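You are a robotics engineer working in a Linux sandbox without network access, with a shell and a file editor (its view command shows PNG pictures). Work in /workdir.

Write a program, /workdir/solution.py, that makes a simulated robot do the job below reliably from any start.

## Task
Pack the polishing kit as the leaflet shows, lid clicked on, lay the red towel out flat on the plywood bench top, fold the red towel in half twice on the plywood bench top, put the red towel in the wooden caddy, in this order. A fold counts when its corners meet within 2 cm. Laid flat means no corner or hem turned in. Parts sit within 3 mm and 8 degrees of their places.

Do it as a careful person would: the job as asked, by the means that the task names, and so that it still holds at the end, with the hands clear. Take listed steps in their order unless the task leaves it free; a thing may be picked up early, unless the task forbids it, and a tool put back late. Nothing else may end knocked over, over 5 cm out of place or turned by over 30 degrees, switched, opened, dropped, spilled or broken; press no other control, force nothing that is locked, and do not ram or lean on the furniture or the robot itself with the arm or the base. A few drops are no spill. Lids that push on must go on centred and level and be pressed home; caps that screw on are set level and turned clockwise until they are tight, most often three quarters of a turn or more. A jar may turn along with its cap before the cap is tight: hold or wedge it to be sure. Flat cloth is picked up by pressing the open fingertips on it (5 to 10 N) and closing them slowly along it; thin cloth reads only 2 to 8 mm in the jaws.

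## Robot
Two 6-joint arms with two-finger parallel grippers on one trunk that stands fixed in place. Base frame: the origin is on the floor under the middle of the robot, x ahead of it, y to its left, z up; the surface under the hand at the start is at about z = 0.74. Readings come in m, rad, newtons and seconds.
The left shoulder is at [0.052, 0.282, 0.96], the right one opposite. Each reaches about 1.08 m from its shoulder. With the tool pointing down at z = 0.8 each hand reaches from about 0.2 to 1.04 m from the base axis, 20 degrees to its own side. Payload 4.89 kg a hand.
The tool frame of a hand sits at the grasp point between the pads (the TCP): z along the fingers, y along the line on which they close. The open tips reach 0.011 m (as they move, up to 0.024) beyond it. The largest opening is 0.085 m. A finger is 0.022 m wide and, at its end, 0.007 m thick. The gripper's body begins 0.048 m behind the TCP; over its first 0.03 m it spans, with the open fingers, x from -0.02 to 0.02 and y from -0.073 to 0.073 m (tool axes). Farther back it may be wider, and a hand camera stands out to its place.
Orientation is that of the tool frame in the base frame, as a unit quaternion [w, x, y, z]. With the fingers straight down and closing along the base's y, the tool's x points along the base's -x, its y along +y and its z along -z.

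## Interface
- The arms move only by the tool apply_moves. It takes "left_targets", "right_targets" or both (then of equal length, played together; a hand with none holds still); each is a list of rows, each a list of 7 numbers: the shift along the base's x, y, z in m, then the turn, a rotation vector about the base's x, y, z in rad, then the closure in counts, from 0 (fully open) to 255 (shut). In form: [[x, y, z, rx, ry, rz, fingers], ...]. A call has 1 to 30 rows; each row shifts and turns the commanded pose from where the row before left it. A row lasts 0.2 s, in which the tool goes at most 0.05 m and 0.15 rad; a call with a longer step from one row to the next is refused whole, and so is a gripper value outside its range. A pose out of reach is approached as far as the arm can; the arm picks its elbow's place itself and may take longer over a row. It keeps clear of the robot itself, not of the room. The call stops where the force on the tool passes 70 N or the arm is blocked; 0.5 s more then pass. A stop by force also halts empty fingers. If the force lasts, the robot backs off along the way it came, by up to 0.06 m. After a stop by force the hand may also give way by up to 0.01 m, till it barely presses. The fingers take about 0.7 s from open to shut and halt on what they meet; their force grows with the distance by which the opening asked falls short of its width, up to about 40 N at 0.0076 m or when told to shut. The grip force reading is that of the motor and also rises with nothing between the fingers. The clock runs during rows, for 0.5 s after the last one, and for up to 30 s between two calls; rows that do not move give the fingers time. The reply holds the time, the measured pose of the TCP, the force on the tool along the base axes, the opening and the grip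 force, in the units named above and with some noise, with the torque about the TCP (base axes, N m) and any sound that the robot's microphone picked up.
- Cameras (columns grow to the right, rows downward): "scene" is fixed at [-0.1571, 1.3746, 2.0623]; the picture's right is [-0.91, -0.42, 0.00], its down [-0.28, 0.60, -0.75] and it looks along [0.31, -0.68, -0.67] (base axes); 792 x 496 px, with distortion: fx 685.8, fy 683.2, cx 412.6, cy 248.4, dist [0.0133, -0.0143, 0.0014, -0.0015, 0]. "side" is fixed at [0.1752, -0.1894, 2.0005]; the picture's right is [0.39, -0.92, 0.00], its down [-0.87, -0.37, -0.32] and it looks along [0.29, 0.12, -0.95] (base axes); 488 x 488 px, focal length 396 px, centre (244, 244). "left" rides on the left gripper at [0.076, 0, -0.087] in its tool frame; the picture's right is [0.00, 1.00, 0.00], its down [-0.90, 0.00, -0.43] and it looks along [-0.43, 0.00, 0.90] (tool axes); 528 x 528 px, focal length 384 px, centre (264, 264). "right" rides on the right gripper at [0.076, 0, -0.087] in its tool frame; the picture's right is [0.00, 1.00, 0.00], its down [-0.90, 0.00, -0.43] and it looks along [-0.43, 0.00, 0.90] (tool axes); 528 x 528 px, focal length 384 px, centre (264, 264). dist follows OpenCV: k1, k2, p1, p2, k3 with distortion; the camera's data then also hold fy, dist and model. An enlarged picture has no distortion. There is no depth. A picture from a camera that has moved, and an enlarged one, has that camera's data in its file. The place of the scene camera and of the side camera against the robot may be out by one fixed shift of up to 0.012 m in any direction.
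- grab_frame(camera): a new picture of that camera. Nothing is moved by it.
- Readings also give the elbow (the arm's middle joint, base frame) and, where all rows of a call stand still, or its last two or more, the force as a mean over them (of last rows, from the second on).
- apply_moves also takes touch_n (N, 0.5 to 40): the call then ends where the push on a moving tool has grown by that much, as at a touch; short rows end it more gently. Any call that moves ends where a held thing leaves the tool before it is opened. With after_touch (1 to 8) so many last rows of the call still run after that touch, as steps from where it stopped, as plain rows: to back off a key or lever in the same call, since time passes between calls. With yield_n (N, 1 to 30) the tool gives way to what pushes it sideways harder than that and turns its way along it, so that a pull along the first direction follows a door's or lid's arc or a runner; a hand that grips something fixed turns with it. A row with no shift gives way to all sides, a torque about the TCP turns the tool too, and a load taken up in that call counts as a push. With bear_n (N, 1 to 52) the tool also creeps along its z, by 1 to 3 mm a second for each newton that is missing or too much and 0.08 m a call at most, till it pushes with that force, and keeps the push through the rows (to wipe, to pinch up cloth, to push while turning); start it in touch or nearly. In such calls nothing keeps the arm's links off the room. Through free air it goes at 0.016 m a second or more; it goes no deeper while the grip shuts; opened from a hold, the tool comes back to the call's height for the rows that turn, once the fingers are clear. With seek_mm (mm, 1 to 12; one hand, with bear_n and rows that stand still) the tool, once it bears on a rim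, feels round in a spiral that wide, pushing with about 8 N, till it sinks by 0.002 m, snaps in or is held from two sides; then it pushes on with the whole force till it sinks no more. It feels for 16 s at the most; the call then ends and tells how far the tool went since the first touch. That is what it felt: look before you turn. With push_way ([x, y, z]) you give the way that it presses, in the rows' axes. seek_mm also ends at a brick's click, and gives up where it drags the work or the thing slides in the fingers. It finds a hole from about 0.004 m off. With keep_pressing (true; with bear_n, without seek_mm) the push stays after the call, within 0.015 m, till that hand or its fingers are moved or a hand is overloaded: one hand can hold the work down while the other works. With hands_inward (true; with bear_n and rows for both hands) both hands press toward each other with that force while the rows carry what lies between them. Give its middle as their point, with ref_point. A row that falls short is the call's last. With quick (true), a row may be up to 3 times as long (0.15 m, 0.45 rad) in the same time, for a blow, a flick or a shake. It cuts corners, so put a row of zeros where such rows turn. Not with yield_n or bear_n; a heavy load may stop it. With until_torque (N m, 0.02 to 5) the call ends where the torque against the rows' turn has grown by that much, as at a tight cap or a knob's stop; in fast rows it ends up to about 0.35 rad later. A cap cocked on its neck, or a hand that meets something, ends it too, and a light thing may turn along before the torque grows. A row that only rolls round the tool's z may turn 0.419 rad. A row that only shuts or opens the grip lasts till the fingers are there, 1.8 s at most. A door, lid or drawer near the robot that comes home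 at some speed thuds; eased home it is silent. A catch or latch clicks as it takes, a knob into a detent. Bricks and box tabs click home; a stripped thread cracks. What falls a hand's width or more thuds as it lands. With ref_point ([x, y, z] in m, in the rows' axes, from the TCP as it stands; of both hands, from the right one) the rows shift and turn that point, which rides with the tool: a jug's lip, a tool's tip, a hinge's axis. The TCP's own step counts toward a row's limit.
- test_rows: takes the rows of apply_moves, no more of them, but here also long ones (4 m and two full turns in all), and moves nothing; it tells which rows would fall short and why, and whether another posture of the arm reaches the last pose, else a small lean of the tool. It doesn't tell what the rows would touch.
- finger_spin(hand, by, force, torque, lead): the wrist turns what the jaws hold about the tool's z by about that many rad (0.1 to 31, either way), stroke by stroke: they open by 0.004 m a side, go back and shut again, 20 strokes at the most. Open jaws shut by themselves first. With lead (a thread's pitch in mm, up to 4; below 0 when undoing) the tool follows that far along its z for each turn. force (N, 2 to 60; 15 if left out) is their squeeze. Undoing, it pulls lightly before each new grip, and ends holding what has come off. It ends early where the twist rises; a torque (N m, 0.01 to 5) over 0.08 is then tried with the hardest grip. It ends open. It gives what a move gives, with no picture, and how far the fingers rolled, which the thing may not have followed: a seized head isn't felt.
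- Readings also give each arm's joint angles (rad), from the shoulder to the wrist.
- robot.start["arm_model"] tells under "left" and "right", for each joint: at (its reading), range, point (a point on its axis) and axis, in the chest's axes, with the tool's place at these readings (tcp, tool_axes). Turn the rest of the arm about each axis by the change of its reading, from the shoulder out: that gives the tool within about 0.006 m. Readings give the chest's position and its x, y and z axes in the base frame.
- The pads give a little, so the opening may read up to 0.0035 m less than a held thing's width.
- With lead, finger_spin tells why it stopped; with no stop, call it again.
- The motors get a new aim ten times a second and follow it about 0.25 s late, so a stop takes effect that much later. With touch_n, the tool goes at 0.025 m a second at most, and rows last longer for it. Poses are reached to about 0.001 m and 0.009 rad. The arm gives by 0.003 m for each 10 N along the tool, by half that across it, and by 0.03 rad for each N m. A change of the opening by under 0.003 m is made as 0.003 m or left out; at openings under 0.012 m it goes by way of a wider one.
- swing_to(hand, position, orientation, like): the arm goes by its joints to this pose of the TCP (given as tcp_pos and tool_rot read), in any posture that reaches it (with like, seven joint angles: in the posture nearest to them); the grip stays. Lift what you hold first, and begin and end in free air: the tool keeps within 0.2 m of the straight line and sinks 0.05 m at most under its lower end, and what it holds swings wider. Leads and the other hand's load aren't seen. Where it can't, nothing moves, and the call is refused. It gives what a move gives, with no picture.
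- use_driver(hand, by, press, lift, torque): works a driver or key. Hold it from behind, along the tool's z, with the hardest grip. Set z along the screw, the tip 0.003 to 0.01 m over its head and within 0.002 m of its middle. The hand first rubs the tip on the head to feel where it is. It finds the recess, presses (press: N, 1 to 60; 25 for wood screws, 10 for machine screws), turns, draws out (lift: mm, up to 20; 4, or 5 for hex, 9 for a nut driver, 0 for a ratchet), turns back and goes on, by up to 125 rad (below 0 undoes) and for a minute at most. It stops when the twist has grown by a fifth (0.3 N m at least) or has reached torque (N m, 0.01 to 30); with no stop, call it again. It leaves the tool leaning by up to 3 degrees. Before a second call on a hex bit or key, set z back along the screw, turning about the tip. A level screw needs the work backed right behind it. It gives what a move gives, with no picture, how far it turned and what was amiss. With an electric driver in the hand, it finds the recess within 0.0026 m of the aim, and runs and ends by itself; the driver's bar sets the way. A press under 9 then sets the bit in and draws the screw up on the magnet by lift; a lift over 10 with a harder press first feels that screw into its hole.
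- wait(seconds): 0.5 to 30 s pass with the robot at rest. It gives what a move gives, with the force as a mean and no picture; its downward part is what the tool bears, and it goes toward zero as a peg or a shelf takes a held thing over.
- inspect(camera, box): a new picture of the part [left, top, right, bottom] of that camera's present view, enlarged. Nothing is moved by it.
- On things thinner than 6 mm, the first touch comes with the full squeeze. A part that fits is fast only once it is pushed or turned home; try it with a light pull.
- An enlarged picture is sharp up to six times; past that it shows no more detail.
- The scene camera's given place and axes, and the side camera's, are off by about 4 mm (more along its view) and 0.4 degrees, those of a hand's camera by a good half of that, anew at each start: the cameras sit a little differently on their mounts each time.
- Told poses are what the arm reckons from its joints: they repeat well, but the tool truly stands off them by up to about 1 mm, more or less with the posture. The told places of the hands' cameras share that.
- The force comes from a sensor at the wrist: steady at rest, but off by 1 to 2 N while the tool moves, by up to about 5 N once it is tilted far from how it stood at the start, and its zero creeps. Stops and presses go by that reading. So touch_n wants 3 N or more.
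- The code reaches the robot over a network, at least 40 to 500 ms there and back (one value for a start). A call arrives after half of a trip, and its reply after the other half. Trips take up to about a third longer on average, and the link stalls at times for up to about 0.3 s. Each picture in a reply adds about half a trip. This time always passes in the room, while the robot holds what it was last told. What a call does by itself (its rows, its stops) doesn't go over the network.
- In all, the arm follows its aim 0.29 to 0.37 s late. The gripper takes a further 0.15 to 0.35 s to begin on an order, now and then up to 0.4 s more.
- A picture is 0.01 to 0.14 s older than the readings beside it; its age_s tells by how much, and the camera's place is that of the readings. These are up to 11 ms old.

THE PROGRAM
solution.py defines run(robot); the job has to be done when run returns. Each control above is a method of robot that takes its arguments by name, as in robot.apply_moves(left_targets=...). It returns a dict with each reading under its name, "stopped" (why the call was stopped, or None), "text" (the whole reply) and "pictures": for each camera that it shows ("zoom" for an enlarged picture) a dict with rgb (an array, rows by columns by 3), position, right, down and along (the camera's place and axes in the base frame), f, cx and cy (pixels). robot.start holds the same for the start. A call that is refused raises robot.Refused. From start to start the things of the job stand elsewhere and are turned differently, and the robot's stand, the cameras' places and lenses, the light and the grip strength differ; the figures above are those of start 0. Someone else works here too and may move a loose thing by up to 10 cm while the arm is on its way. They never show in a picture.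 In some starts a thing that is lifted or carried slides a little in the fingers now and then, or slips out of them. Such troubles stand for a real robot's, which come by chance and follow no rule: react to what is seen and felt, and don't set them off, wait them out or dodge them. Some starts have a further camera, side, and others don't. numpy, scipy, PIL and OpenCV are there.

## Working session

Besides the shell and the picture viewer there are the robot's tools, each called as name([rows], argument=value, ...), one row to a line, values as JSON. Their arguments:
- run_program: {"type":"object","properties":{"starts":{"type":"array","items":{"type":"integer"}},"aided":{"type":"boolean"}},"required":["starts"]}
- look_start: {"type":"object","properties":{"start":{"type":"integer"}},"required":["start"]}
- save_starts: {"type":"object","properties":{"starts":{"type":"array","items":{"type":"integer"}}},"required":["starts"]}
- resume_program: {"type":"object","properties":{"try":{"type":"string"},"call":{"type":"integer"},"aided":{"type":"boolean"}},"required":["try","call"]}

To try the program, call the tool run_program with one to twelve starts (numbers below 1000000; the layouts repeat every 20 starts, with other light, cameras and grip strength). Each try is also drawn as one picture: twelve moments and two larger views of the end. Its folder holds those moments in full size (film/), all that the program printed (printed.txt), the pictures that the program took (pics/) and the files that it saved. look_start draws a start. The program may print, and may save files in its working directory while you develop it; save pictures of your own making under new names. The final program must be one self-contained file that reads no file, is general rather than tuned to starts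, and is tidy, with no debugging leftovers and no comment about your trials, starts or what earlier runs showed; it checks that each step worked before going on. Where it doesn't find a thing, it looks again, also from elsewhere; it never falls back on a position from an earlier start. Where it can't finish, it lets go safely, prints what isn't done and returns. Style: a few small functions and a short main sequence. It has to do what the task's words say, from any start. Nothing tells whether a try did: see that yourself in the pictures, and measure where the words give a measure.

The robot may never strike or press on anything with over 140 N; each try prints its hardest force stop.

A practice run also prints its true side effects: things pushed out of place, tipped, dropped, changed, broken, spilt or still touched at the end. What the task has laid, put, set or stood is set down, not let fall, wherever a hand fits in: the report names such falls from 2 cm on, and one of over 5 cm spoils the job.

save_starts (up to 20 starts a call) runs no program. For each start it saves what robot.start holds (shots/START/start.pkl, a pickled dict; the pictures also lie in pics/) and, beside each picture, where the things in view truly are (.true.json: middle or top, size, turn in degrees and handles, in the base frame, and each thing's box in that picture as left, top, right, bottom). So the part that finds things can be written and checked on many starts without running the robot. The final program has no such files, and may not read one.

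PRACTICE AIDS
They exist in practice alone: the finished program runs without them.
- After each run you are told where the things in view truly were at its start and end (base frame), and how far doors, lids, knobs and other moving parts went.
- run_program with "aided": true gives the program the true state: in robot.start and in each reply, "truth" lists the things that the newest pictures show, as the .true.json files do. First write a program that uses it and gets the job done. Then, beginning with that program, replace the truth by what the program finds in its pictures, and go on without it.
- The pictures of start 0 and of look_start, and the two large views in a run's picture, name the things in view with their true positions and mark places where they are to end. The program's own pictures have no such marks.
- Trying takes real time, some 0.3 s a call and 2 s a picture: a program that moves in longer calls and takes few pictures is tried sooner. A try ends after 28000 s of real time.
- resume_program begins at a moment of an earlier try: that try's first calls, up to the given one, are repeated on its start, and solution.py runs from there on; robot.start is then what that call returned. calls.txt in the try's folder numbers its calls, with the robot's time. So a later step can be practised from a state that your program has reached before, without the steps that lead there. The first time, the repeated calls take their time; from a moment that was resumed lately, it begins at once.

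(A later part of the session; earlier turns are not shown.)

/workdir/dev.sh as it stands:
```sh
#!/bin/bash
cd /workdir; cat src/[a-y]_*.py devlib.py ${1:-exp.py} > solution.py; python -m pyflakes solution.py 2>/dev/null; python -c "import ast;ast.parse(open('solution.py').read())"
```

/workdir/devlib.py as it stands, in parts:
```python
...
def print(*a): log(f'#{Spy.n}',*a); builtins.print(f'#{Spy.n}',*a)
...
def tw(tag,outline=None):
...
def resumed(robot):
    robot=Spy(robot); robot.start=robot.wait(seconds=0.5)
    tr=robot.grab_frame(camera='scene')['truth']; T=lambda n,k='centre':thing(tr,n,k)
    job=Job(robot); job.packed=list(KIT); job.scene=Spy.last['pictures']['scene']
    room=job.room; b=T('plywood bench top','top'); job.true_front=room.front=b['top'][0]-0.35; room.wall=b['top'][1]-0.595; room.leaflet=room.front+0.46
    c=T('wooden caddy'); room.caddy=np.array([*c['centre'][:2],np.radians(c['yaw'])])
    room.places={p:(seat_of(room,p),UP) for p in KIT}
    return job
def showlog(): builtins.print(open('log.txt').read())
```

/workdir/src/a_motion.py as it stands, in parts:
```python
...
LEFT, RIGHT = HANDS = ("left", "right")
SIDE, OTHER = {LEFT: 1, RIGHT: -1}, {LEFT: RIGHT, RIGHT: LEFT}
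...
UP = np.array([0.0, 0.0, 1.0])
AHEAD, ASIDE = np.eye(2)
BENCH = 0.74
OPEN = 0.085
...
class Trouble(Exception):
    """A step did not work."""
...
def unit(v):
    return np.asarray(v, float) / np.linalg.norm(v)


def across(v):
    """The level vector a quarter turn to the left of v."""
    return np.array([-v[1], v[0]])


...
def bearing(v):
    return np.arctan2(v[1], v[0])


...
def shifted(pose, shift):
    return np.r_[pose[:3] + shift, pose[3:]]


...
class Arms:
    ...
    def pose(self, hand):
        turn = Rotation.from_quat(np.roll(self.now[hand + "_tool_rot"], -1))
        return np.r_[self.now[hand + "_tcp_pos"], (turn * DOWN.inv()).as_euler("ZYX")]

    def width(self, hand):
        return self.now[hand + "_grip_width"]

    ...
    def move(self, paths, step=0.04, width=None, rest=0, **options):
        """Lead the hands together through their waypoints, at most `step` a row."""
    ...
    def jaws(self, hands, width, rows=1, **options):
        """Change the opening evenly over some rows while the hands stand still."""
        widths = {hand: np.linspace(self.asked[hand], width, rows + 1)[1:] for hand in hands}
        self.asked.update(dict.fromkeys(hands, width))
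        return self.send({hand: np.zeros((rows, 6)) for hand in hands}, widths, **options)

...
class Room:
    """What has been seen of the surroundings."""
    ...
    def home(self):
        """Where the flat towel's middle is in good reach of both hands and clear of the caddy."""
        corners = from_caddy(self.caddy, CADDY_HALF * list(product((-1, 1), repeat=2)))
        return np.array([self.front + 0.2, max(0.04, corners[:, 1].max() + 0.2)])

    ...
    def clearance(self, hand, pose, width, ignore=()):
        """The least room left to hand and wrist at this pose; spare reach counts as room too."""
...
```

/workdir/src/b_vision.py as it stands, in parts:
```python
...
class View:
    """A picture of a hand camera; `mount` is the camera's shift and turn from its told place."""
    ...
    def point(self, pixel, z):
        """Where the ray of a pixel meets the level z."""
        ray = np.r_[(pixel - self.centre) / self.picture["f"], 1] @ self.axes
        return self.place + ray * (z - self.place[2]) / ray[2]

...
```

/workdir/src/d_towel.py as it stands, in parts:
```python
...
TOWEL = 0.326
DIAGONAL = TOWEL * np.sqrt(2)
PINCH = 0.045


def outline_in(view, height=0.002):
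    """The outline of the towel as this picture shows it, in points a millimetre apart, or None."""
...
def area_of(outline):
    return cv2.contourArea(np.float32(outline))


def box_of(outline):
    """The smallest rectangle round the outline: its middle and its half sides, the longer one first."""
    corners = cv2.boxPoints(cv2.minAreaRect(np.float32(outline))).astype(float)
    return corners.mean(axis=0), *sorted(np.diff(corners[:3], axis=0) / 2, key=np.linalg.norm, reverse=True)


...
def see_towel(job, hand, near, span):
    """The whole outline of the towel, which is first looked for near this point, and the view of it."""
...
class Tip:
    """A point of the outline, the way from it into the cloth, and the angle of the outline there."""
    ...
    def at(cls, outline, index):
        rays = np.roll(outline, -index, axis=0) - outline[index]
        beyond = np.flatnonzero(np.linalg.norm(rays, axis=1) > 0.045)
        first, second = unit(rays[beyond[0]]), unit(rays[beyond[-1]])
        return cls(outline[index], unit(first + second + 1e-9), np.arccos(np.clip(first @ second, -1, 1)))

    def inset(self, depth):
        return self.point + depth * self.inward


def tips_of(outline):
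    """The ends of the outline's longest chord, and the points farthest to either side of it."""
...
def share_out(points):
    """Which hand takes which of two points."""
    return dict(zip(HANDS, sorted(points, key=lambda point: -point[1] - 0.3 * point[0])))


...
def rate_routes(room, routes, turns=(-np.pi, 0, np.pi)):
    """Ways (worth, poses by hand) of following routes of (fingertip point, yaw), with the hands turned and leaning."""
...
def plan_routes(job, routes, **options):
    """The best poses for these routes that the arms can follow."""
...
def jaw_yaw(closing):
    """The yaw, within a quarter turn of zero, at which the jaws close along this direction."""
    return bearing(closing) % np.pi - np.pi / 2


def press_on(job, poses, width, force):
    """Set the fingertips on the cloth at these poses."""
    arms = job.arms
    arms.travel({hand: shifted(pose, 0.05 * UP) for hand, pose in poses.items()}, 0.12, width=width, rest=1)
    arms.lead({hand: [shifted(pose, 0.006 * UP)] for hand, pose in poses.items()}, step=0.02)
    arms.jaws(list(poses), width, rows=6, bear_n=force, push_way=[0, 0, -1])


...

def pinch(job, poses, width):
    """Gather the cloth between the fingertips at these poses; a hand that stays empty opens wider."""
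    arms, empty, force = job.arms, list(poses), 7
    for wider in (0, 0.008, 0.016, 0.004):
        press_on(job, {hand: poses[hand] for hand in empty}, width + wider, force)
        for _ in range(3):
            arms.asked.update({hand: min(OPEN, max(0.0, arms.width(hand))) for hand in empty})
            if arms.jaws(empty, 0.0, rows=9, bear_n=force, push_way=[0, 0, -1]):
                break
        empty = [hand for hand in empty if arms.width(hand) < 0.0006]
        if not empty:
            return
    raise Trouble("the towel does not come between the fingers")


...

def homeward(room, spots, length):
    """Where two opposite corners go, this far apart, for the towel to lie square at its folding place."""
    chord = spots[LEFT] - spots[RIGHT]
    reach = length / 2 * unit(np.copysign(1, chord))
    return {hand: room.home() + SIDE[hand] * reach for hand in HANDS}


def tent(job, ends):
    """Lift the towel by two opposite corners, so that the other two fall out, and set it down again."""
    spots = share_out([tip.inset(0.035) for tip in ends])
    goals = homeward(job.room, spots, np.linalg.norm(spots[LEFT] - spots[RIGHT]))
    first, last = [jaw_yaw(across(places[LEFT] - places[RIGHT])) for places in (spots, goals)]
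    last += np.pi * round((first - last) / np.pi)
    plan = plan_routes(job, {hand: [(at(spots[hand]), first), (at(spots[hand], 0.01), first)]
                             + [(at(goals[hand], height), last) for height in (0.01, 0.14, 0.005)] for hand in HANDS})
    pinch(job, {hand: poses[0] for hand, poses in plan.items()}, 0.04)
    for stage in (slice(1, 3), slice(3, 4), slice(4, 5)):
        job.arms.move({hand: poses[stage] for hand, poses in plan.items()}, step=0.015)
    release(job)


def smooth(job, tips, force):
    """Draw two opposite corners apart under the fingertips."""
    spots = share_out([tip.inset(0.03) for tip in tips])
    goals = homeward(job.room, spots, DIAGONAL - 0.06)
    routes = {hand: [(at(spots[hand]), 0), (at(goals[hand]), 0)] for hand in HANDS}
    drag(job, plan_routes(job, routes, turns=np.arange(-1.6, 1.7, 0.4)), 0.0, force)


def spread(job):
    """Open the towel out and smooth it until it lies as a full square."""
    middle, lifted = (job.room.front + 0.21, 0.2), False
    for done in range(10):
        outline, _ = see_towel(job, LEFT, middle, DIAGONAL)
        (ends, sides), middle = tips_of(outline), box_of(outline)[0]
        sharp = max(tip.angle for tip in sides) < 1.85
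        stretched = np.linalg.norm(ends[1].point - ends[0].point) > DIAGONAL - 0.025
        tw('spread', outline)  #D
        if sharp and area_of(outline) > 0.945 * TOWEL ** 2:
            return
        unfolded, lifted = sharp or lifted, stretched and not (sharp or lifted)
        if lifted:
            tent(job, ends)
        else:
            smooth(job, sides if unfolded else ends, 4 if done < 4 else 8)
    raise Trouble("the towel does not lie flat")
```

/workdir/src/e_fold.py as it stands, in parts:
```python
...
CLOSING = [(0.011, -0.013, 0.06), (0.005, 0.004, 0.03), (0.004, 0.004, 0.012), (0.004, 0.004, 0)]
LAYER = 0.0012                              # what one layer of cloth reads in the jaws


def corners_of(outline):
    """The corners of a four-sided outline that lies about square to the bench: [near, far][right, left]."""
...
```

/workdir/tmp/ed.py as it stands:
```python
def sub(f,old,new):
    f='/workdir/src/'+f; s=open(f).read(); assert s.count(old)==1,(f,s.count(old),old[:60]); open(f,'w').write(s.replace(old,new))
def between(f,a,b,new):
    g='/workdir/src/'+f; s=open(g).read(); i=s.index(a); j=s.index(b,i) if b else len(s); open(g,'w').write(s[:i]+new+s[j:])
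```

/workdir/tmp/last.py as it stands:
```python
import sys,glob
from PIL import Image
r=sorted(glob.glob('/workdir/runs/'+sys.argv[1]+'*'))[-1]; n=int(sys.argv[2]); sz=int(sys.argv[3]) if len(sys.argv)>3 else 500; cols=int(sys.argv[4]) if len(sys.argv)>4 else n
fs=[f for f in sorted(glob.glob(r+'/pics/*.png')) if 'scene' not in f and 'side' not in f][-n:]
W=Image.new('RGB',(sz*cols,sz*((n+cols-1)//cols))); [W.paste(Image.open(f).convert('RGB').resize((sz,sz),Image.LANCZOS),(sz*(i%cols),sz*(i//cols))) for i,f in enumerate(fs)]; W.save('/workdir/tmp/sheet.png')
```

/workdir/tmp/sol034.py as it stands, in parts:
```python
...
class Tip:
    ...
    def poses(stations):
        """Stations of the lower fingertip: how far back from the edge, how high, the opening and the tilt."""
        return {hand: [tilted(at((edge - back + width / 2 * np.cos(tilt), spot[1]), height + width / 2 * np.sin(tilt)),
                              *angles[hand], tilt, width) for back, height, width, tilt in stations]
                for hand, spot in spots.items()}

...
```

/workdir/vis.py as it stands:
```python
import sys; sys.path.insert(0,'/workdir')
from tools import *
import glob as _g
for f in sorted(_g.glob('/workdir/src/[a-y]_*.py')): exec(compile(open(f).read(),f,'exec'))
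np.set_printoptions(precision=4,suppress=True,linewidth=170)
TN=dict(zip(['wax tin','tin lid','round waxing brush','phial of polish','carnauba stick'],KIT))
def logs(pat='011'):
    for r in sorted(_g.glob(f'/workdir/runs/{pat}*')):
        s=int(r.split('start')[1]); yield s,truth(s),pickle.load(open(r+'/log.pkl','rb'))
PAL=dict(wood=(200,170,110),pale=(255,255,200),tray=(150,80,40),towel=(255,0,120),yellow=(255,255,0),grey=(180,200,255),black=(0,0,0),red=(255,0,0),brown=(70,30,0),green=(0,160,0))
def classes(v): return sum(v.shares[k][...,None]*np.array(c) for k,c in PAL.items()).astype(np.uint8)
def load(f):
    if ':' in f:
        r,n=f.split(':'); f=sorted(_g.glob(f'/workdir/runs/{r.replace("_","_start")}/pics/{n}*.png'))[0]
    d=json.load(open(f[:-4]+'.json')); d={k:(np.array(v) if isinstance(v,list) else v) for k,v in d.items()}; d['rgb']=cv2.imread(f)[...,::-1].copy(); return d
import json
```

```bash
cd /workdir; cat > tmp/flat.py <<'E'
from vis import *
import glob
for r in sorted(glob.glob('runs/054*')+glob.glob('runs/049*')+glob.glob('runs/06[12]*')):
    out=[]
    for f in sorted(glob.glob(r+'/pics/*_left.png'))[1:]:
        v=View(load(f)); o=outline_in(v)
        if o is None: continue
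        a=area_of(o)/TOWEL**2
        if a<0.9: continue
        c=corners_of(o); q=np.array([c[0,0],c[0,1],c[1,1],c[1,0]]); s=np.linalg.norm(q-np.roll(q,1,0),axis=1)
        miss=max(np.linalg.norm(o-p,axis=1).min() for p in q)
        out.append('%s a%.3f %d..%d c%d'%(f.split('/')[-1][:3],a,1000*s.min(),1000*s.max(),1000*miss))
    print(r[5:],' | '.join(out[-7:]))
E
./py tmp/flat.py
```

```text
049_start21 219 a0.938 312..317 c3 | 229 a0.921 309..315 c4 | 239 a0.948 315..319 c2
049_start22 201 a0.947 312..319 c3
049_start25 225 a0.912 298..319 c5 | 235 a0.977 320..322 c2
049_start26 209 a0.948 312..320 c4
049_start27 218 a0.922 308..318 c6 | 228 a0.957 316..318 c3
049_start28 202 a0.950 316..317 c3
049_start31 208 a0.959 316..320 c4
049_start34 344 a0.951 314..319 c2
049_start37 204 a0.965 317..322 c2
049_start39 
049_start49 220 a0.909 298..320 c4 | 230 a0.965 317..321 c2
049_start53 224 a0.956 317..319 c2
054_start60 261 a0.910 307..312 c2 | 271 a0.950 314..318 c2
054_start61 
054_start62 364 a0.951 312..321 c3
054_start63 203 a0.935 312..316 c4 | 213 a0.955 317..319 c2
054_start64 197 a0.941 311..320 c4 | 207 a0.961 317..320 c3
054_start65 234 a0.947 314..319 c4
054_start66 188 a0.949 315..318 c3
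054_start67 225 a0.944 314..317 c3 | 235 a0.963 317..321 c2
054_start68 200 a0.938 307..325 c5 | 210 a0.972 318..321 c2
054_start69 204 a0.925 308..316 c5 | 215 a0.952 316..318 c3
061_start1 103 a0.903 289..321 c3
061_start11 
061_start22 
061_start25 
061_start7 
061_start8 
062_start22 717 a0.962 317..321 c1 | 719 a0.962 317..321 c1 | 745 a0.959 316..321 c2 | 747 a0.959 317..321 c2 | 772 a0.960 317..321 c2 | 775 a0.961 317..321 c2 | 800 a0.952 314..321 c3
062_start24 
062_start25 638 a0.976 320..322 c4 | 640 a0.976 320..322 c4 | 653 a0.919 308..317 c16 | 655 a0.915 306..317 c16 | 657 a0.909 306..316 c17 | 666 a0.978 320..323 c7 | 668 a0.968 318..322 c7
062_start26 645 a0.961 316..319 c3 | 669 a0.936 313..314 c3 | 678 a0.947 314..318 c1 | 680 a0.947 313..318 c2 | 704 a0.913 304..320 c13 | 736 a0.933 311..316 c3 | 745 a0.957 316..319 c3
062_start33 
```

```bash
cd /workdir/tmp; cat > e1.py <<'E'
from ed import *
f='d_towel.py'
sub(f,"PINCH = 0.045\n","PINCH, INSET = 0.052, 0.042                 # a corner is gathered over this width, this far from its tip\n")
between(f,"def pinch(job","def homeward(",'''def pinch(job, poses):
    """Gather the cloth between the fingertips at these poses; a hand that gets too little opens wider."""
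    arms, empty, force = job.arms, list(poses), 7
    for wider in (0, 0.008, 0.016, 0.004):
        press_on(job, {hand: poses[hand] for hand in empty}, PINCH + wider, force)
        for _ in range(3):
            arms.asked.update({hand: min(OPEN, max(0.0, arms.width(hand))) for hand in empty})
            if arms.jaws(empty, 0.0, rows=9, bear_n=force, push_way=[0, 0, -1]):
                break
        note("pinch", np.array([arms.width(hand) for hand in HANDS]))  #D
        empty = [hand for hand in empty if arms.width(hand) < 1.2 * LAYER]
        if not empty:
            return
    raise Trouble("the towel does not come between the fingers")


def hoist(job, routes):
    """Pinch the towel where both routes begin, lead it along them and let go; tell whether both hands kept hold."""
    arms, plan = job.arms, plan_routes(job, routes)
    pinch(job, {hand: poses[0] for hand, poses in plan.items()})
    for stage in range(1, len(plan[LEFT])):
        for _ in range(2):
            if arms.move({hand: [poses[stage]] for hand, poses in plan.items()}, step=0.015):
                break
        held = min(map(arms.width, HANDS)) > LAYER / 2
        if not held: note("lost", stage, np.array([arms.width(hand) for hand in HANDS]))  #D
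        if not held and routes[LEFT][stage][0][2] < BENCH + 0.03:
            break
    arms.jaws(HANDS, 0.045, rows=4)
    arms.move({hand: [shifted(arms.pose(hand), height * UP) for height in (0.01, 0.02, 0.05)] for hand in HANDS},
              step=0.02)
    return held


''')
between(f,"def tent(job","def smooth(",'''def tent(job, ends):
    """Lift the towel by two opposite corners, so that the other two fall out, and set it down again."""
    spots = share_out([tip.inset(INSET) for tip in ends])
    goals = homeward(job.room, spots, np.linalg.norm(spots[LEFT] - spots[RIGHT]))
    first, last = [jaw_yaw(across(places[LEFT] - places[RIGHT])) for places in (spots, goals)]
    last += np.pi * round((first - last) / np.pi)
    stations = [(0, 0), (0, 0.025), (0.2, 0.015), (0.45, 0.015), (0.7, 0.015), (1, 0.015), (1, 0.14), (1, 0.005)]
    return hoist(job, {hand: [(at(spots[hand] + share * (goals[hand] - spots[hand]), height),
                               first + share * (last - first)) for share, height in stations] for hand in HANDS})


def drape(job, tips):
    """Hang the towel from two neighbouring corners, so that every roll falls out, and draw it out on the bench."""
    spots = share_out([tip.inset(INSET) for tip in tips])
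    chord, middle = spots[LEFT] - spots[RIGHT], (spots[LEFT] + spots[RIGHT]) / 2
    turn, routes = bearing(ASIDE) - bearing(chord), {}
    sense = np.sign(across(chord) @ (tips[0].inward + tips[1].inward))
    for hand, spot in spots.items():
        yaw = jaw_yaw(across(min(tips, key=lambda tip: np.linalg.norm(tip.point - spot)).inward))
        side = job.room.home() + SIDE[hand] * np.linalg.norm(chord) / 2 * ASIDE
        routes[hand] = [(at(spot), yaw), (at(spot, 0.025), yaw), (at(spot + sense * 0.1 * unit(across(chord)), 0.2), yaw)]
        routes[hand] += [(at(side + sense * ahead * AHEAD, height), yaw + turn) for ahead, height in
                         [(-0.16, 0.35), (-0.16, 0.3), (-0.12, 0.28), (-0.06, 0.235), (0.09, 0.05), (0.135, 0.01)]]
    return hoist(job, routes)


''')
between(f,"def spread(job",None,'''def oddness(tips):
    """How unlike the two ends of a free hem these tips are."""
    length = np.linalg.norm(tips[0].point - tips[1].point)
    return sum(abs(tip.angle - np.pi / 2) for tip in tips) + 10 * abs(length - TOWEL)


def spread(job):
    """Open the towel out and smooth it until it lies as a full square."""
    middle, lifted, strokes = (job.room.front + 0.21, 0.2), False, 0
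    for _ in range(16):
        outline, _ = see_towel(job, LEFT, middle, DIAGONAL)
        (ends, sides), middle = tips_of(outline), box_of(outline)[0]
        sharp = max(tip.angle for tip in sides) < 1.85
        stretched = np.linalg.norm(ends[1].point - ends[0].point) > DIAGONAL - 0.025
        tw('spread', outline)  #D
        if sharp and area_of(outline) > (0.96 - 0.004 * strokes) * TOWEL ** 2:
            return
        if strokes == 4:
            lifted, strokes = drape(job, min(product(ends, sides), key=oddness)), 0
        elif stretched and not (sharp or lifted):
            lifted = tent(job, ends)
        else:
            smooth(job, sides if sharp or lifted else ends, 4 if strokes < 3 else 8)
            lifted, strokes = False, strokes + 1
    raise Trouble("the towel does not lie flat")
''')
sub('e_fold.py',"LAYER = 0.0012                              # what one layer of cloth reads in the jaws\n","")
sub(f,"DIAGONAL = TOWEL * np.sqrt(2)\n","DIAGONAL = TOWEL * np.sqrt(2)\nLAYER = 0.0012                              # what one layer of cloth reads in the jaws\n")
E
python e1.py; cd ..; cat > tmp/pl.py <<'E'
from vis import *
note=lambda *a:print(*a)
import types
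for n in [183,193,203,223,243,257,267,287,306,364]:
    v=View(load(f'054_62:{n}')); o=outline_in(v); ends,sides=tips_of(o)
    tips=min(product(ends,sides),key=oddness)
    print(n,[(t.point.round(2),round(t.angle,2)) for t in tips],round(oddness(tips),2))
E
./py tmp/pl.py
```

```text
183 [(array([0.83, 0.15]), np.float64(2.34)), (array([0.59, 0.04]), np.float64(2.58))] 2.48
193 [(array([ 0.48, -0.12]), np.float64(2.1)), (array([0.63, 0.17]), np.float64(1.52))] 0.58
203 [(array([0.78, 0.14]), np.float64(1.42)), (array([ 0.7 , -0.15]), np.float64(1.62))] 0.4
223 [(array([ 0.8 , -0.11]), np.float64(1.48)), (array([0.75, 0.19]), np.float64(1.48))] 0.36
243 [(array([ 0.81, -0.11]), np.float64(1.53)), (array([0.76, 0.19]), np.float64(1.48))] 0.27
257 [(array([0.49, 0.19]), np.float64(0.75)), (array([ 0.6 , -0.03]), np.float64(1.59))] 1.65
267 [(array([0.81, 0.2 ]), np.float64(1.59)), (array([ 0.79, -0.12]), np.float64(1.42))] 0.29
287 [(array([0.8, 0.2]), np.float64(1.59)), (array([ 0.8 , -0.12]), np.float64(1.5))] 0.16
306 [(array([0.8, 0.2]), np.float64(1.59)), (array([ 0.8 , -0.12]), np.float64(1.5))] 0.13
364 [(array([0.8, 0.2]), np.float64(1.62)), (array([ 0.81, -0.12]), np.float64(1.53))] 0.13
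```

```bash
cd /workdir; cat > exp2.py <<'E'
def run(robot):
    job=resumed(robot)
    outline,_=see_towel(job,LEFT,job.room.home(),DIAGONAL); tw('first',outline)
    try:
        note(drape(job,min(product(*tips_of(outline)),key=oddness)))
        spread(job)
    except Trouble as t: print(t)
    showlog()
E
./dev.sh exp2.py
```

```text
(no output)
```

resume_program(try="054_start62", call=242, aided=true)

```text
start 62: the program ran to its end; ended at 733 s after 60 calls; force stops 0; side effects: none; picture: runs/063_start62/film.png
truly, at the start (base frame, m): wooden caddy middle [0.619, -0.336, 0.755], turned 6.0 degrees; wax tin middle [0.819, 0.041, 0.755], turned 124.0 degrees; round waxing brush middle [0.794, -0.154, 0.776], turned 0.0 degrees; phial of polish middle [0.518, -0.114, 0.776], turned -86.0 degrees; carnauba stick middle [0.698, 0.013, 0.765], turned -165.0 degrees; tin lid middle [0.837, -0.061, 0.745], turned -80.0 degrees; red towel middle [0.689, 0.226, 0.744], its own corners [[0.65, 0.197, 0.742], [0.552, 0.041, 0.741], [0.688, 0.268, 0.742], [0.838, 0.403, 0.741]], 68% lying open; plywood bench top top [0.79, 0.015, 0.74], turned -90.0 degrees; wooden caddy top [0.623, -0.373, 0.745], turned 6.0 degrees
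truly, at the end (base frame, m): wooden caddy middle [0.619, -0.336, 0.755], turned 6.0 degrees; wax tin middle [0.531, -0.233, 0.767], turned 124.0 degrees; round waxing brush middle [0.593, -0.226, 0.788], turned 0.0 degrees; phial of polish middle [0.648, -0.22, 0.788], turned -86.0 degrees; carnauba stick middle [0.697, -0.216, 0.777], turned -166.0 degrees; tin lid middle [0.531, -0.233, 0.779], turned -81.0 degrees; red towel middle [0.641, 0.04, 0.742], its own corners [[0.474, 0.203, 0.741], [0.482, -0.122, 0.751], [0.803, -0.123, 0.744], [0.798, 0.203, 0.741]], 98% lying open; plywood bench top top [0.79, 0.015, 0.74], turned -90.0 degrees; wooden caddy top [0.623, -0.373, 0.745], turned 6.0 degrees
#60 the towel lies out of reach
#4 first open 0.910 top 18 box 323x315 fill 0.917 area 0.879 diag 388 456
#9 pinch [1.9 2.4]
#19 True
#24 spread open 0.850 top 24 box 326x295 fill 0.888 area 0.806 diag 432 429
#33 spread open 0.970 top 13 box 327x323 fill 0.935 area 0.932 diag 450 460
#42 spread open 0.970 top 13 box 324x322 fill 0.951 area 0.934 diag 456 458
#51 spread open 0.970 top 13 box 323x322 fill 0.955 area 0.935 diag 456 457
#60 spread open 0.980 top 13 box 325x324 fill 0.945 area 0.939 diag 463 453
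#60 the towel lies out of reach
```

```bash
cd /workdir; python tmp/last.py 063 6 450 3
```

```text
(no output)
```

View /workdir/tmp/sheet.png

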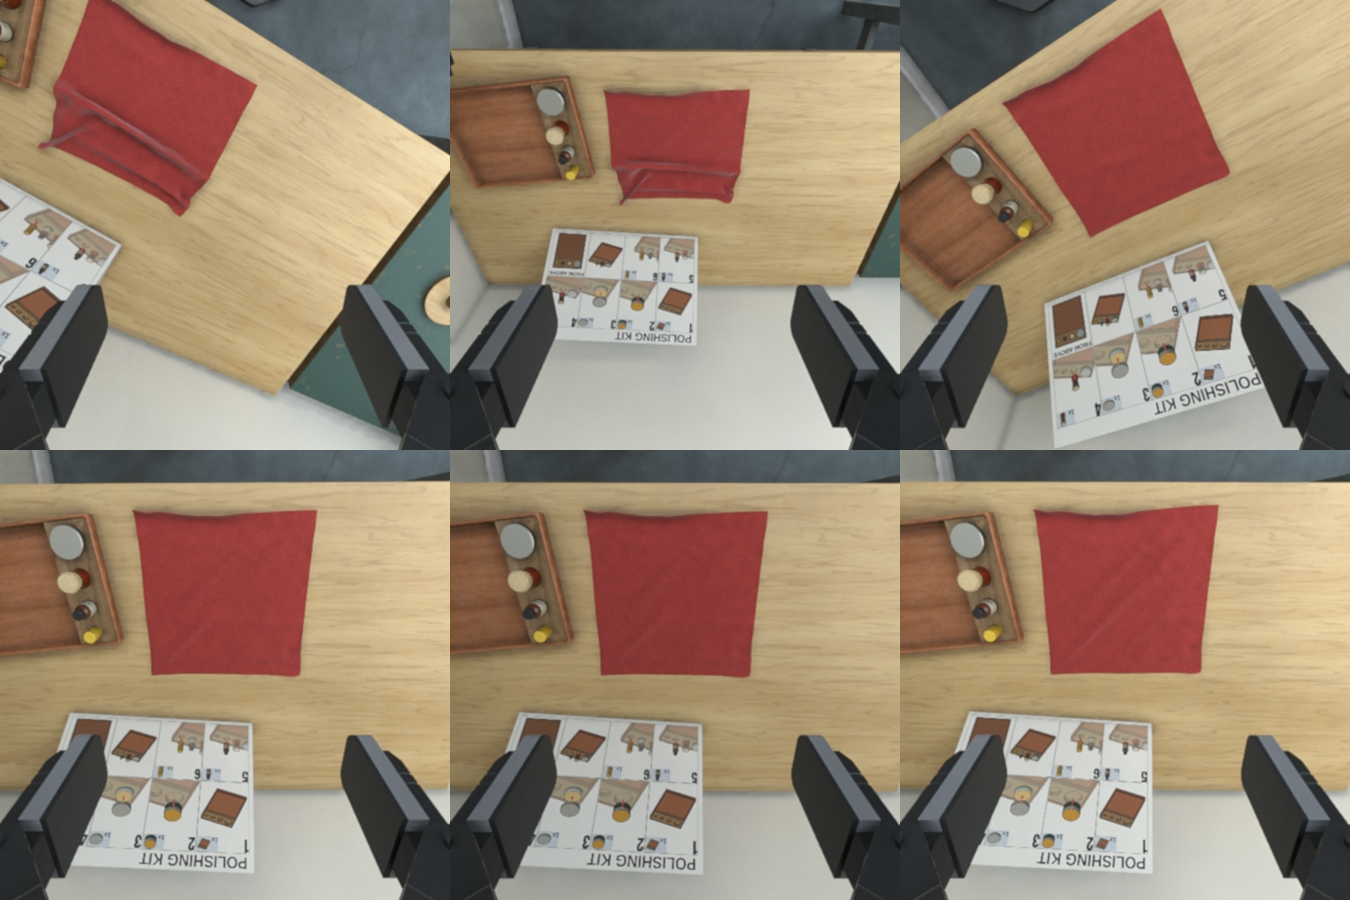

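```bash
cd /workdir; cat > tmp/pl.py <<'E'
from vis import *
import types,time
note=lambda *a:None
def hoist(job,routes):
    t=time.time(); w=sorted(rate_routes(job.room,routes),key=lambda w:-w[0])
    print('  ',[round(x[0],3) for x in w[:2]],w[0][1][LEFT][0][3:].round(1),w[0][1][RIGHT][0][3:].round(1), 'gap',round(min(map(gap_between,*w[0][1].values())),3),[round(min(job.room.clearance(h,p,0.03) for p in w[0][1][h]),3) for h in HANDS],round(time.time()-t,1)) if w else print('   none')
for front in (0.3,0.37,0.44):
    room=Room(front=front,leaflet=front+0.46,caddy=np.array([front+0.18,-0.336,0.1])); job=types.SimpleNamespace(room=room)
    h=room.home(); q=h+0.16*np.array([(-1,-1),(-1,1),(1,1),(1,-1)]); T=[Tip(p,unit(h-p),1.57) for p in q]
    print(front)
    for i,n in enumerate(['near','left','far','right']):
        print(n,end=''); drape(job,(T[i],T[(i+1)%4]))
E
./py tmp/pl.py
```

```text
0.3
nearTraceback (most recent call last):
  File "/workdir/tmp/pl.py", line 12, in <module>
    print(n,end=''); drape(job,(T[i],T[(i+1)%4]))
                     ~~~~~^^^^^^^^^^^^^^^^^^^^^^^
  File "/workdir/src/d_towel.py", line 208, in drape
    return hoist(job, routes)
  File "/workdir/src/d_towel.py", line 162, in hoist
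    arms, plan = job.arms, plan_routes(job, routes)
                 ^^^^^^^^
AttributeError: 'types.SimpleNamespace' object has no attribute 'arms'
```

```bash
cd /workdir; sed -i 's/^for front in/import vis; vis.hoist=hoist\nfor front in/' tmp/pl.py; ./py tmp/pl.py
```

```text
0.3
near   [np.float64(0.037), np.float64(0.035)] [-0.8 -0.   0. ] [ 0.8 -0.   0. ] gap 0.141 [np.float64(0.065), np.float64(0.038)] 0.4
left   none
far   [np.float64(0.037), np.float64(0.035)] [ 0.8 -0.   0. ] [-0.8 -0.   0. ] gap 0.08 [np.float64(0.065), np.float64(0.035)] 0.5
right   none
0.37
near   [np.float64(0.037), np.float64(0.035)] [-0.8 -0.   0. ] [ 0.8 -0.   0. ] gap 0.141 [np.float64(0.065), np.float64(0.038)] 0.4
left   none
far   [np.float64(0.037), np.float64(0.035)] [ 0.8 -0.   0. ] [-0.8 -0.   0. ] gap 0.08 [np.float64(0.065), np.float64(0.035)] 0.4
right   none
0.44
near   [np.float64(0.035), np.float64(0.034)] [-0.8 -0.   0. ] [ 0.8 -0.1  0. ] gap 0.148 [np.float64(0.034), np.float64(0.034)] 0.4
left   none
far   [np.float64(0.037), np.float64(0.035)] [ 0.8 -0.   0. ] [-0.8 -0.   0. ] gap 0.08 [np.float64(0.065), np.float64(0.035)] 0.4
right   none
```

```bash
cd /workdir/tmp; cat > e1.py <<'E'
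from ed import *
f='d_towel.py'
sub(f,"""height), yaw + turn) for ahead, height in
                         [(-0.16, 0.35), (-0.16, 0.3), (-0.12, 0.28), (-0.06, 0.235), (0.09, 0.05), (0.135, 0.01)]]""","""height), yaw + 0.7 * turn) for ahead, height in
                         [(-0.19, 0.35), (-0.19, 0.305), (-0.13, 0.275), (-0.06, 0.22), (0.11, 0.04), (0.16, 0.01)]]""")
E
python e1.py; cd ..; ./py tmp/pl.py;  ./dev.sh exp2.py
```

```text
0.3
near   [np.float64(0.037), np.float64(0.035)] [-0.8 -0.   0. ] [ 0.8 -0.   0. ] gap 0.141 [np.float64(0.065), np.float64(0.038)] 0.4
left   [np.float64(0.034), np.float64(0.034)] [ 0.8 -0.   0. ] [-0.8 -0.2  0. ] gap 0.061 [np.float64(0.065), np.float64(0.046)] 0.4
far   [np.float64(0.037), np.float64(0.035)] [ 0.8 -0.   0. ] [-0.8 -0.   0. ] gap 0.08 [np.float64(0.065), np.float64(0.035)] 0.4
right   [np.float64(0.035), np.float64(0.035)] [-0.8  0.1  0. ] [ 0.8 -0.   0. ] gap 0.055 [np.float64(0.036), np.float64(0.035)] 0.4
0.37
near   [np.float64(0.037), np.float64(0.035)] [-0.8 -0.   0. ] [ 0.8 -0.   0. ] gap 0.141 [np.float64(0.065), np.float64(0.038)] 0.4
left   [np.float64(0.034), np.float64(0.034)] [ 0.8 -0.   0. ] [-0.8 -0.2  0. ] gap 0.061 [np.float64(0.065), np.float64(0.046)] 0.4
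far   [np.float64(0.037), np.float64(0.035)] [ 0.8 -0.   0. ] [-0.8 -0.   0. ] gap 0.08 [np.float64(0.065), np.float64(0.035)] 0.4
right   [np.float64(0.035), np.float64(0.035)] [-0.8  0.1  0. ] [ 0.8 -0.   0. ] gap 0.052 [np.float64(0.036), np.float64(0.038)] 0.5
0.44
near   [np.float64(0.032), np.float64(0.031)] [-0.8 -0.1  0. ] [ 0.8 -0.2  0. ] gap 0.161 [np.float64(0.034), np.float64(0.036)] 0.4
left   [np.float64(0.032), np.float64(0.031)] [0.8 0.1 0. ] [-0.8 -0.2  0. ] gap 0.076 [np.float64(0.025), np.float64(0.04)] 0.4
far   [np.float64(0.037), np.float64(0.035)] [ 0.8 -0.   0. ] [-0.8 -0.   0. ] gap 0.08 [np.float64(0.065), np.float64(0.035)] 0.4
right   [np.float64(0.035), np.float64(0.034)] [-0.8 -0.   0. ] [ 0.8 -0.1  0. ] gap 0.058 [np.float64(0.035), np.float64(0.036)] 0.4
```

resume_program(try="054_start62", call=242, aided=true)

```text
start 62: the program ran to its end; ended at 1109 s after 200 calls; force stops 0; side effects: none; picture: runs/064_start62/film.png
truly, at the start (base frame, m): wooden caddy middle [0.619, -0.336, 0.755], turned 6.0 degrees; wax tin middle [0.819, 0.041, 0.755], turned 124.0 degrees; round waxing brush middle [0.794, -0.154, 0.776], turned 0.0 degrees; phial of polish middle [0.518, -0.114, 0.776], turned -86.0 degrees; carnauba stick middle [0.698, 0.013, 0.765], turned -165.0 degrees; tin lid middle [0.837, -0.061, 0.745], turned -80.0 degrees; red towel middle [0.689, 0.226, 0.744], its own corners [[0.65, 0.197, 0.742], [0.552, 0.041, 0.741], [0.688, 0.268, 0.742], [0.838, 0.403, 0.741]], 68% lying open; plywood bench top top [0.79, 0.015, 0.74], turned -90.0 degrees; wooden caddy top [0.623, -0.373, 0.745], turned 6.0 degrees
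truly, at the end (base frame, m): wooden caddy middle [0.619, -0.336, 0.755], turned 6.0 degrees; wax tin middle [0.531, -0.233, 0.767], turned 124.0 degrees; round waxing brush middle [0.593, -0.226, 0.788], turned 0.0 degrees; phial of polish middle [0.648, -0.22, 0.788], turned -86.0 degrees; carnauba stick middle [0.697, -0.216, 0.777], turned -166.0 degrees; tin lid middle [0.531, -0.233, 0.779], turned -81.0 degrees; red towel middle [0.634, 0.044, 0.742], its own corners [[0.473, 0.206, 0.748], [0.47, -0.117, 0.745], [0.793, -0.119, 0.747], [0.795, 0.204, 0.741]], 97% lying open; plywood bench top top [0.79, 0.015, 0.74], turned -90.0 degrees; wooden caddy top [0.623, -0.373, 0.745], turned 6.0 degrees; leaflet middle [1.008, -0.115, 0.873], turned -94.0 degrees
#200 the towel does not lie flat
#4 first open 0.910 top 18 box 323x315 fill 0.917 area 0.880 diag 388 456
#9 pinch [0.8 2.4]
#13 pinch [2.7 2.4]
#23 True
#28 spread open 0.860 top 27 box 322x313 fill 0.858 area 0.815 diag 449 419
#37 spread open 0.870 top 15 box 318x316 fill 0.893 area 0.845 diag 426 448
#46 spread open 0.920 top 14 box 322x317 fill 0.918 area 0.885 diag 445 446
#55 spread open 0.940 top 14 box 323x318 fill 0.934 area 0.906 diag 456 446
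#64 spread open 0.960 top 13 box 327x322 fill 0.943 area 0.937 diag 454 461
#69 pinch [0.8 2.4]
#73 pinch [2.4 2.4]
#86 spread open 0.880 top 23 box 325x314 fill 0.871 area 0.839 diag 446 426
#95 spread open 0.910 top 16 box 325x320 fill 0.899 area 0.882 diag 435 453
#104 spread open 0.940 top 15 box 324x320 fill 0.923 area 0.903 diag 446 454
#113 spread open 0.950 top 14 box 323x321 fill 0.934 area 0.914 diag 450 455
#122 spread open 0.950 top 16 box 325x322 fill 0.925 area 0.914 diag 462 445
#127 pinch [1.6 2.4]
#140 spread open 0.880 top 23 box 329x309 fill 0.896 area 0.859 diag 452 401
#149 spread open 0.900 top 14 box 327x314 fill 0.900 area 0.873 diag 433 436
#158 spread open 0.920 top 13 box 322x321 fill 0.921 area 0.898 diag 442 438
#167 spread open 0.930 top 13 box 323x321 fill 0.927 area 0.907 diag 447 440
#176 spread open 0.940 top 15 box 324x324 fill 0.924 area 0.915 diag 461 439
#181 pinch [2.7 2.4]
#194 spread open 0.890 top 26 box 326x311 fill 0.912 area 0.872 diag 442 425
#200 the towel does not lie flat
```

```bash
cd /workdir; python tmp/last.py 064 18 320 6
```

```text
(no output)
```

View /workdir/tmp/sheet.png

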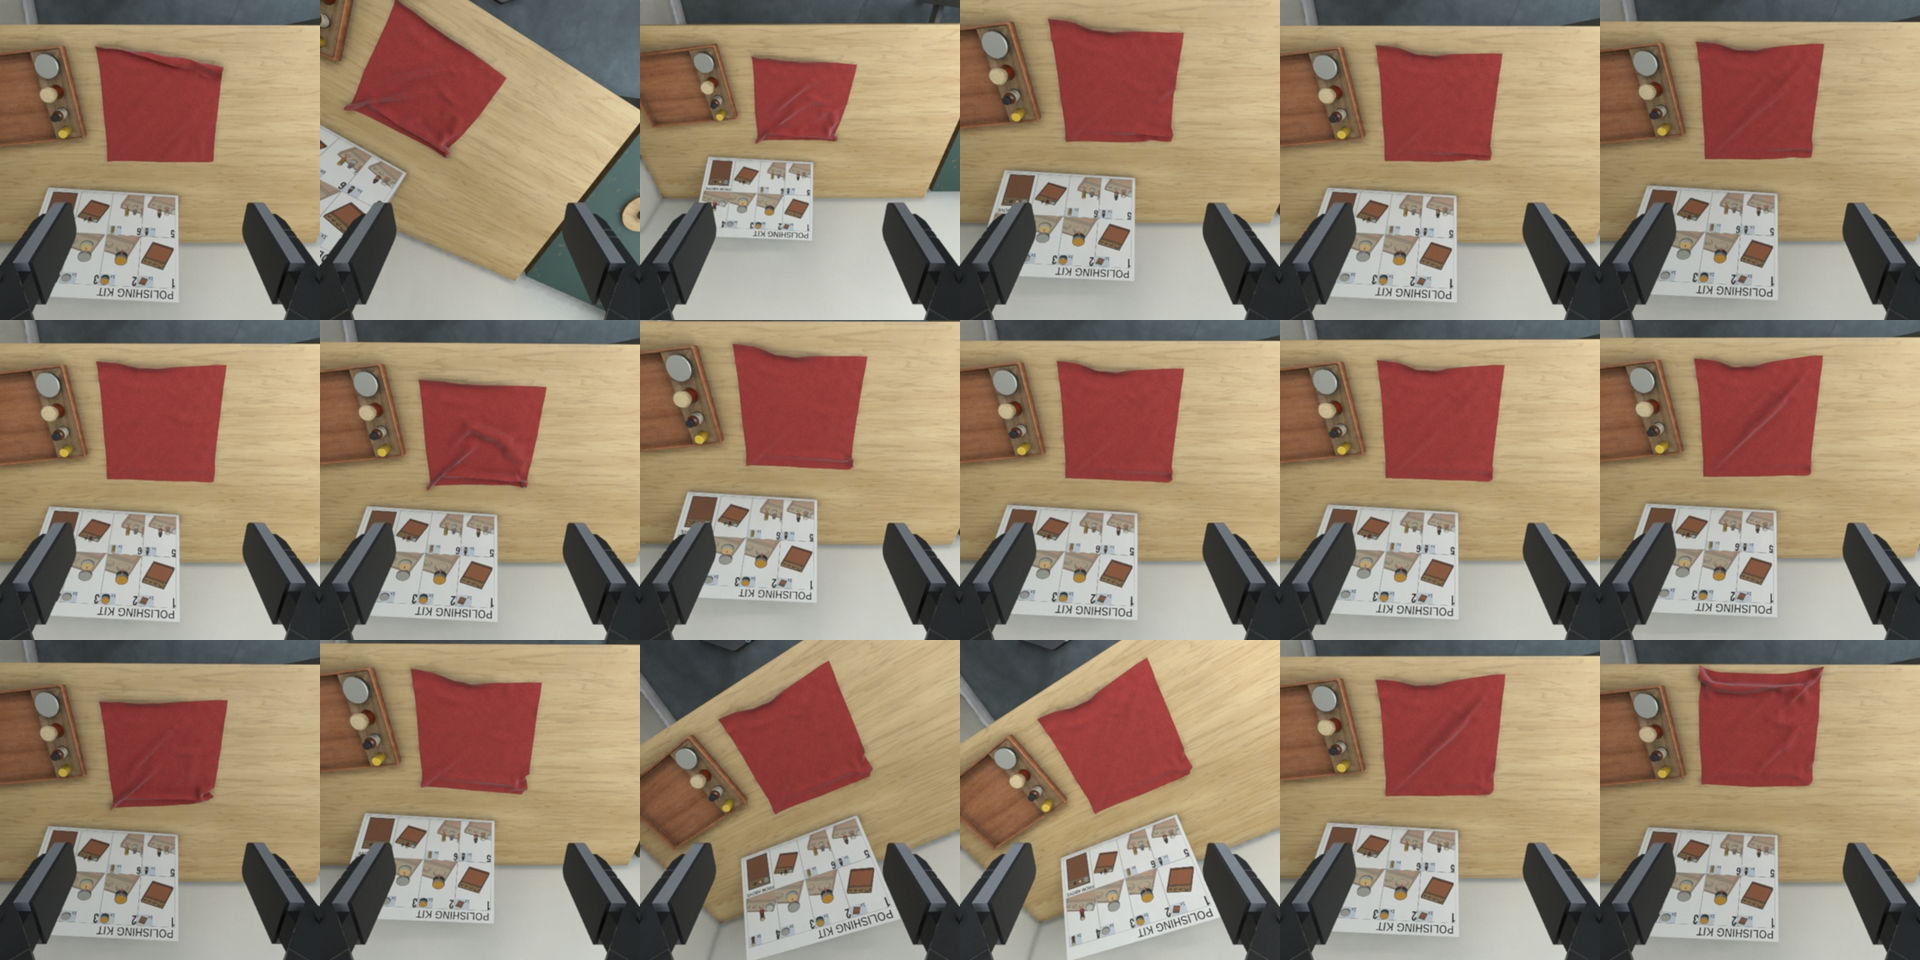

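```bash
cd /workdir/tmp; cat > e1.py <<'E'
from ed import *
f='d_towel.py'
between(f,"def spread(job",None,'''def spread(job):
    """Open the towel out and smooth it until it lies as a full square."""
    middle, lifted, strokes = (job.room.front + 0.21, 0.2), False, 0
    for _ in range(18):
        outline, _ = see_towel(job, LEFT, middle, DIAGONAL)
        (ends, sides), middle = tips_of(outline), box_of(outline)[0]
        covered = area_of(outline) / TOWEL ** 2
        sharp = max(tip.angle for tip in sides) < 1.85
        stretched = np.linalg.norm(ends[1].point - ends[0].point) > DIAGONAL - 0.025
        tw('spread', outline)  #D
        if sharp and covered > max(0.96 - 0.004 * strokes, 0.915):
            return
        if strokes % 6 == 3 and covered < 0.9 and not lifted:
            lifted = drape(job, min(product(ends, sides), key=oddness))
        elif stretched and not (sharp or lifted):
            lifted = tent(job, ends)
        else:
            smooth(job, sides if sharp or lifted else ends, 4 if strokes < 3 else 8)
            lifted, strokes = False, strokes + 1
    raise Trouble("the towel does not lie flat")
''')
E
python e1.py; cd ..; cat > exp2.py <<'E'
def run(robot):
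    job=resumed(robot)
    try:
        spread(job)
    except Trouble as t: print(t)
    showlog()
E
./dev.sh exp2.py
```

```text
(no output)
```

resume_program(try="054_start62", call=148, aided=true)

```text
start 62: the program ran to its end; ended at 475 s after 57 calls; force stops 0; side effects: none; picture: runs/065_start62/film.png
truly, at the start (base frame, m): wooden caddy middle [0.619, -0.336, 0.755], turned 6.0 degrees; wax tin middle [0.819, 0.041, 0.755], turned 124.0 degrees; round waxing brush middle [0.794, -0.154, 0.776], turned 0.0 degrees; phial of polish middle [0.518, -0.114, 0.776], turned -86.0 degrees; carnauba stick middle [0.698, 0.013, 0.765], turned -165.0 degrees; tin lid middle [0.837, -0.061, 0.745], turned -80.0 degrees; red towel middle [0.689, 0.226, 0.744], its own corners [[0.65, 0.197, 0.742], [0.552, 0.041, 0.741], [0.688, 0.268, 0.742], [0.838, 0.403, 0.741]], 68% lying open; plywood bench top top [0.79, 0.015, 0.74], turned -90.0 degrees; wooden caddy top [0.623, -0.373, 0.745], turned 6.0 degrees
truly, at the end (base frame, m): wooden caddy middle [0.619, -0.336, 0.755], turned 6.0 degrees; wax tin middle [0.531, -0.233, 0.767], turned 124.0 degrees; round waxing brush middle [0.593, -0.226, 0.788], turned 0.0 degrees; phial of polish middle [0.648, -0.22, 0.788], turned -86.0 degrees; carnauba stick middle [0.697, -0.216, 0.777], turned -166.0 degrees; tin lid middle [0.531, -0.233, 0.779], turned -81.0 degrees; red towel middle [0.642, 0.041, 0.741], its own corners [[0.478, 0.201, 0.741], [0.477, -0.124, 0.741], [0.803, -0.119, 0.741], [0.799, 0.205, 0.741]], 99% lying open; plywood bench top top [0.79, 0.015, 0.74], turned -90.0 degrees; wooden caddy top [0.623, -0.373, 0.745], turned 6.0 degrees
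#4 spread open 0.510 top 39 box 352x206 fill 0.714 area 0.489 GAP 93 [[-67, -41], [-91, 22]]
#13 spread open 0.740 top 29 box 327x287 fill 0.806 area 0.714 diag 237 405
#22 spread open 0.820 top 28 box 337x314 fill 0.788 area 0.787 diag 239 456
#27 pinch [1.9 8.1]
#39 spread open 0.410 top 33 box 404x190 fill 0.519 area 0.375 diag 216 435
#48 spread open 0.940 top 15 box 324x324 fill 0.918 area 0.912 diag 458 446
#57 spread open 0.990 top 7 box 328x325 fill 0.949 area 0.952 diag 456 460
```

```bash
cd /workdir; ls runs/055_start60/pics runs/056_start60/pics | grep png | tr '\n' ' '; cat runs/055_start60/printed.txt runs/056_start60/printed.txt | cut -c1-250; sed -n '325,350p' runs/054_start60/calls.txt | tr '\n' ';'
```

```text
372_right.png 374_scene.png 375_scene.png 377_scene.png 378_right.png 380_scene.png 381_right.png 382_scene.png 384_scene.png 385_right.png 391_scene.png 393_scene.png 395_scene.png 397_scene.png 399_scene.png 401_scene.png 402_zoom.png 404_scene.png 405_zoom.png 407_scene.png 408_zoom.png 410_scene.png 413_scene.png 415_scene.png 417_scene.png 418_right.png 389_scene.png 390_scene.png 391_right.png 392_zoom.png now [[-2, 6, -8], [-1, -3, -10], [4, -1, 4], [1, -3, -1]]
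#4 [ 0.57  0.04  0.99 -0.01  0.2  -0.  ] w85.1 [[-2, 6, -8], [-1, -3, -10], [4, -1, 4], [1, -3, -1]]
#7 [ 0.48  0.04  1.04  0.    0.2  -0.  ] w85.1 [[-2, 6, -8], [-1, -3, -10], [4, -1, 4], [1, -3, -1]]
#11 [ 0.49 -0.3   1.2  -0.   -0.05 -0.  ] w85.1 [[-2, 6, -8], [-1, -3, -10], [4, -1, 4], [1, -3, -1]]
#18 [ 0.38  0.02  0.82 -1.57 -0.   -0.  ] w85.1 [[-2, 6, -8], [-1, -3, -10], [4, -1, 4], [1, -3, -1]]
#20 [ 0.36  0.02  0.74 -1.57 -0.    0.81] w85.1 [[-2, 6, -8], [-1, -3, -10], [4, -1, 4], [1, -3, -1]]
#22 [ 0.34  0.02  0.76 -1.57  0.01  0.8 ] w60.5 [[-4, 6, -2], [-3, -3, -4], [5, -1, 6], [0, -3, 1]]
#24 [ 0.33  0.02  0.77 -1.57 -0.    0.8 ] w30.4 [[-3, 6, 12], [-3, -2, 4], [5, -1, 12], [0, -2, 9]]
#26 [ 0.32  0.02  0.77 -1.57  0.    0.8 ] w12.4 [[-3, 6, 13], [-3, -3, 5], [6, -2, 12], [1, -3, 10]]
#28 [ 0.32  0.02  0.76 -1.57  0.01  0.81] w4.4 [[-3, 6, 13], [-5, -3, 6], [7, -1, 21], [0, -3, 14]]
#31 [ 0.46  0.02  1.01 -1.57 -0.01 -0.  ] w3.9 [[-2, 6, 270], [-7, -4, 267], [10, 1, 265], [0, -3, 268]]
#34 [ 0.66 -0.35  0.95 -1.67  0.   -0.  ] w3.9 [[-2, 7, 209], [-8, -2, 206], [8, 0, 203], [0, -3, 206]]
#37 [ 0.5  -0.33  0.78 -1.68  0.   -0.  ] w4.4 [[-4, 6, 39], [-10, -3, 34], [14, 0, 39], [-2, -2, 39]]
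#40 [ 0.49 -0.33  0.8  -1.67  0.   -0.  ] w40.5 [[-4, 8, 8], [-2, -2, 6], [6, -1, 11], [2, -3, 8]]
#42 [ 0.48 -0.33  0.84 -1.67  0.   -0.  ] w40.5 [[-4, 8, 8], [-2, -2, 6], [6, -1, 11], [2, -3, 8]]
#44 [ 0.61 -0.32  1.02 -0.    0.2  -0.  ] w85.1 [[-4, 8, 8], [-2, -2, 6], [6, -1, 11], [2, -3, 8]]
now [[-8, -57, 267], [-48, -37, 254], [9, -63, 262], [-2, -66, 265]] [ 0.454  0.02   1.014 -1.568  0.001 -0.004] 3.9
325 667.4 s apply_moves;326 667.4 s grab_frame;327 668.0 s test_rows;328 668.1 s test_rows;329 668.1 s test_rows;330 668.2 s test_rows;331 672.8 s apply_moves;332 677.6 s apply_moves;333 679.6 s apply_moves;334 680.9 s apply_moves;335 682.6 s apply_moves;336 684.4 s apply_moves;337 689.5 s apply_moves;338 696.2 s apply_moves;339 701.4 s apply_moves;340 702.7 s apply_moves;341 704.2 s apply_moves;342 705.9 s apply_moves;343 710.4 s apply_moves;344 710.5 s grab_frame;345 713.2 s apply_moves;
```

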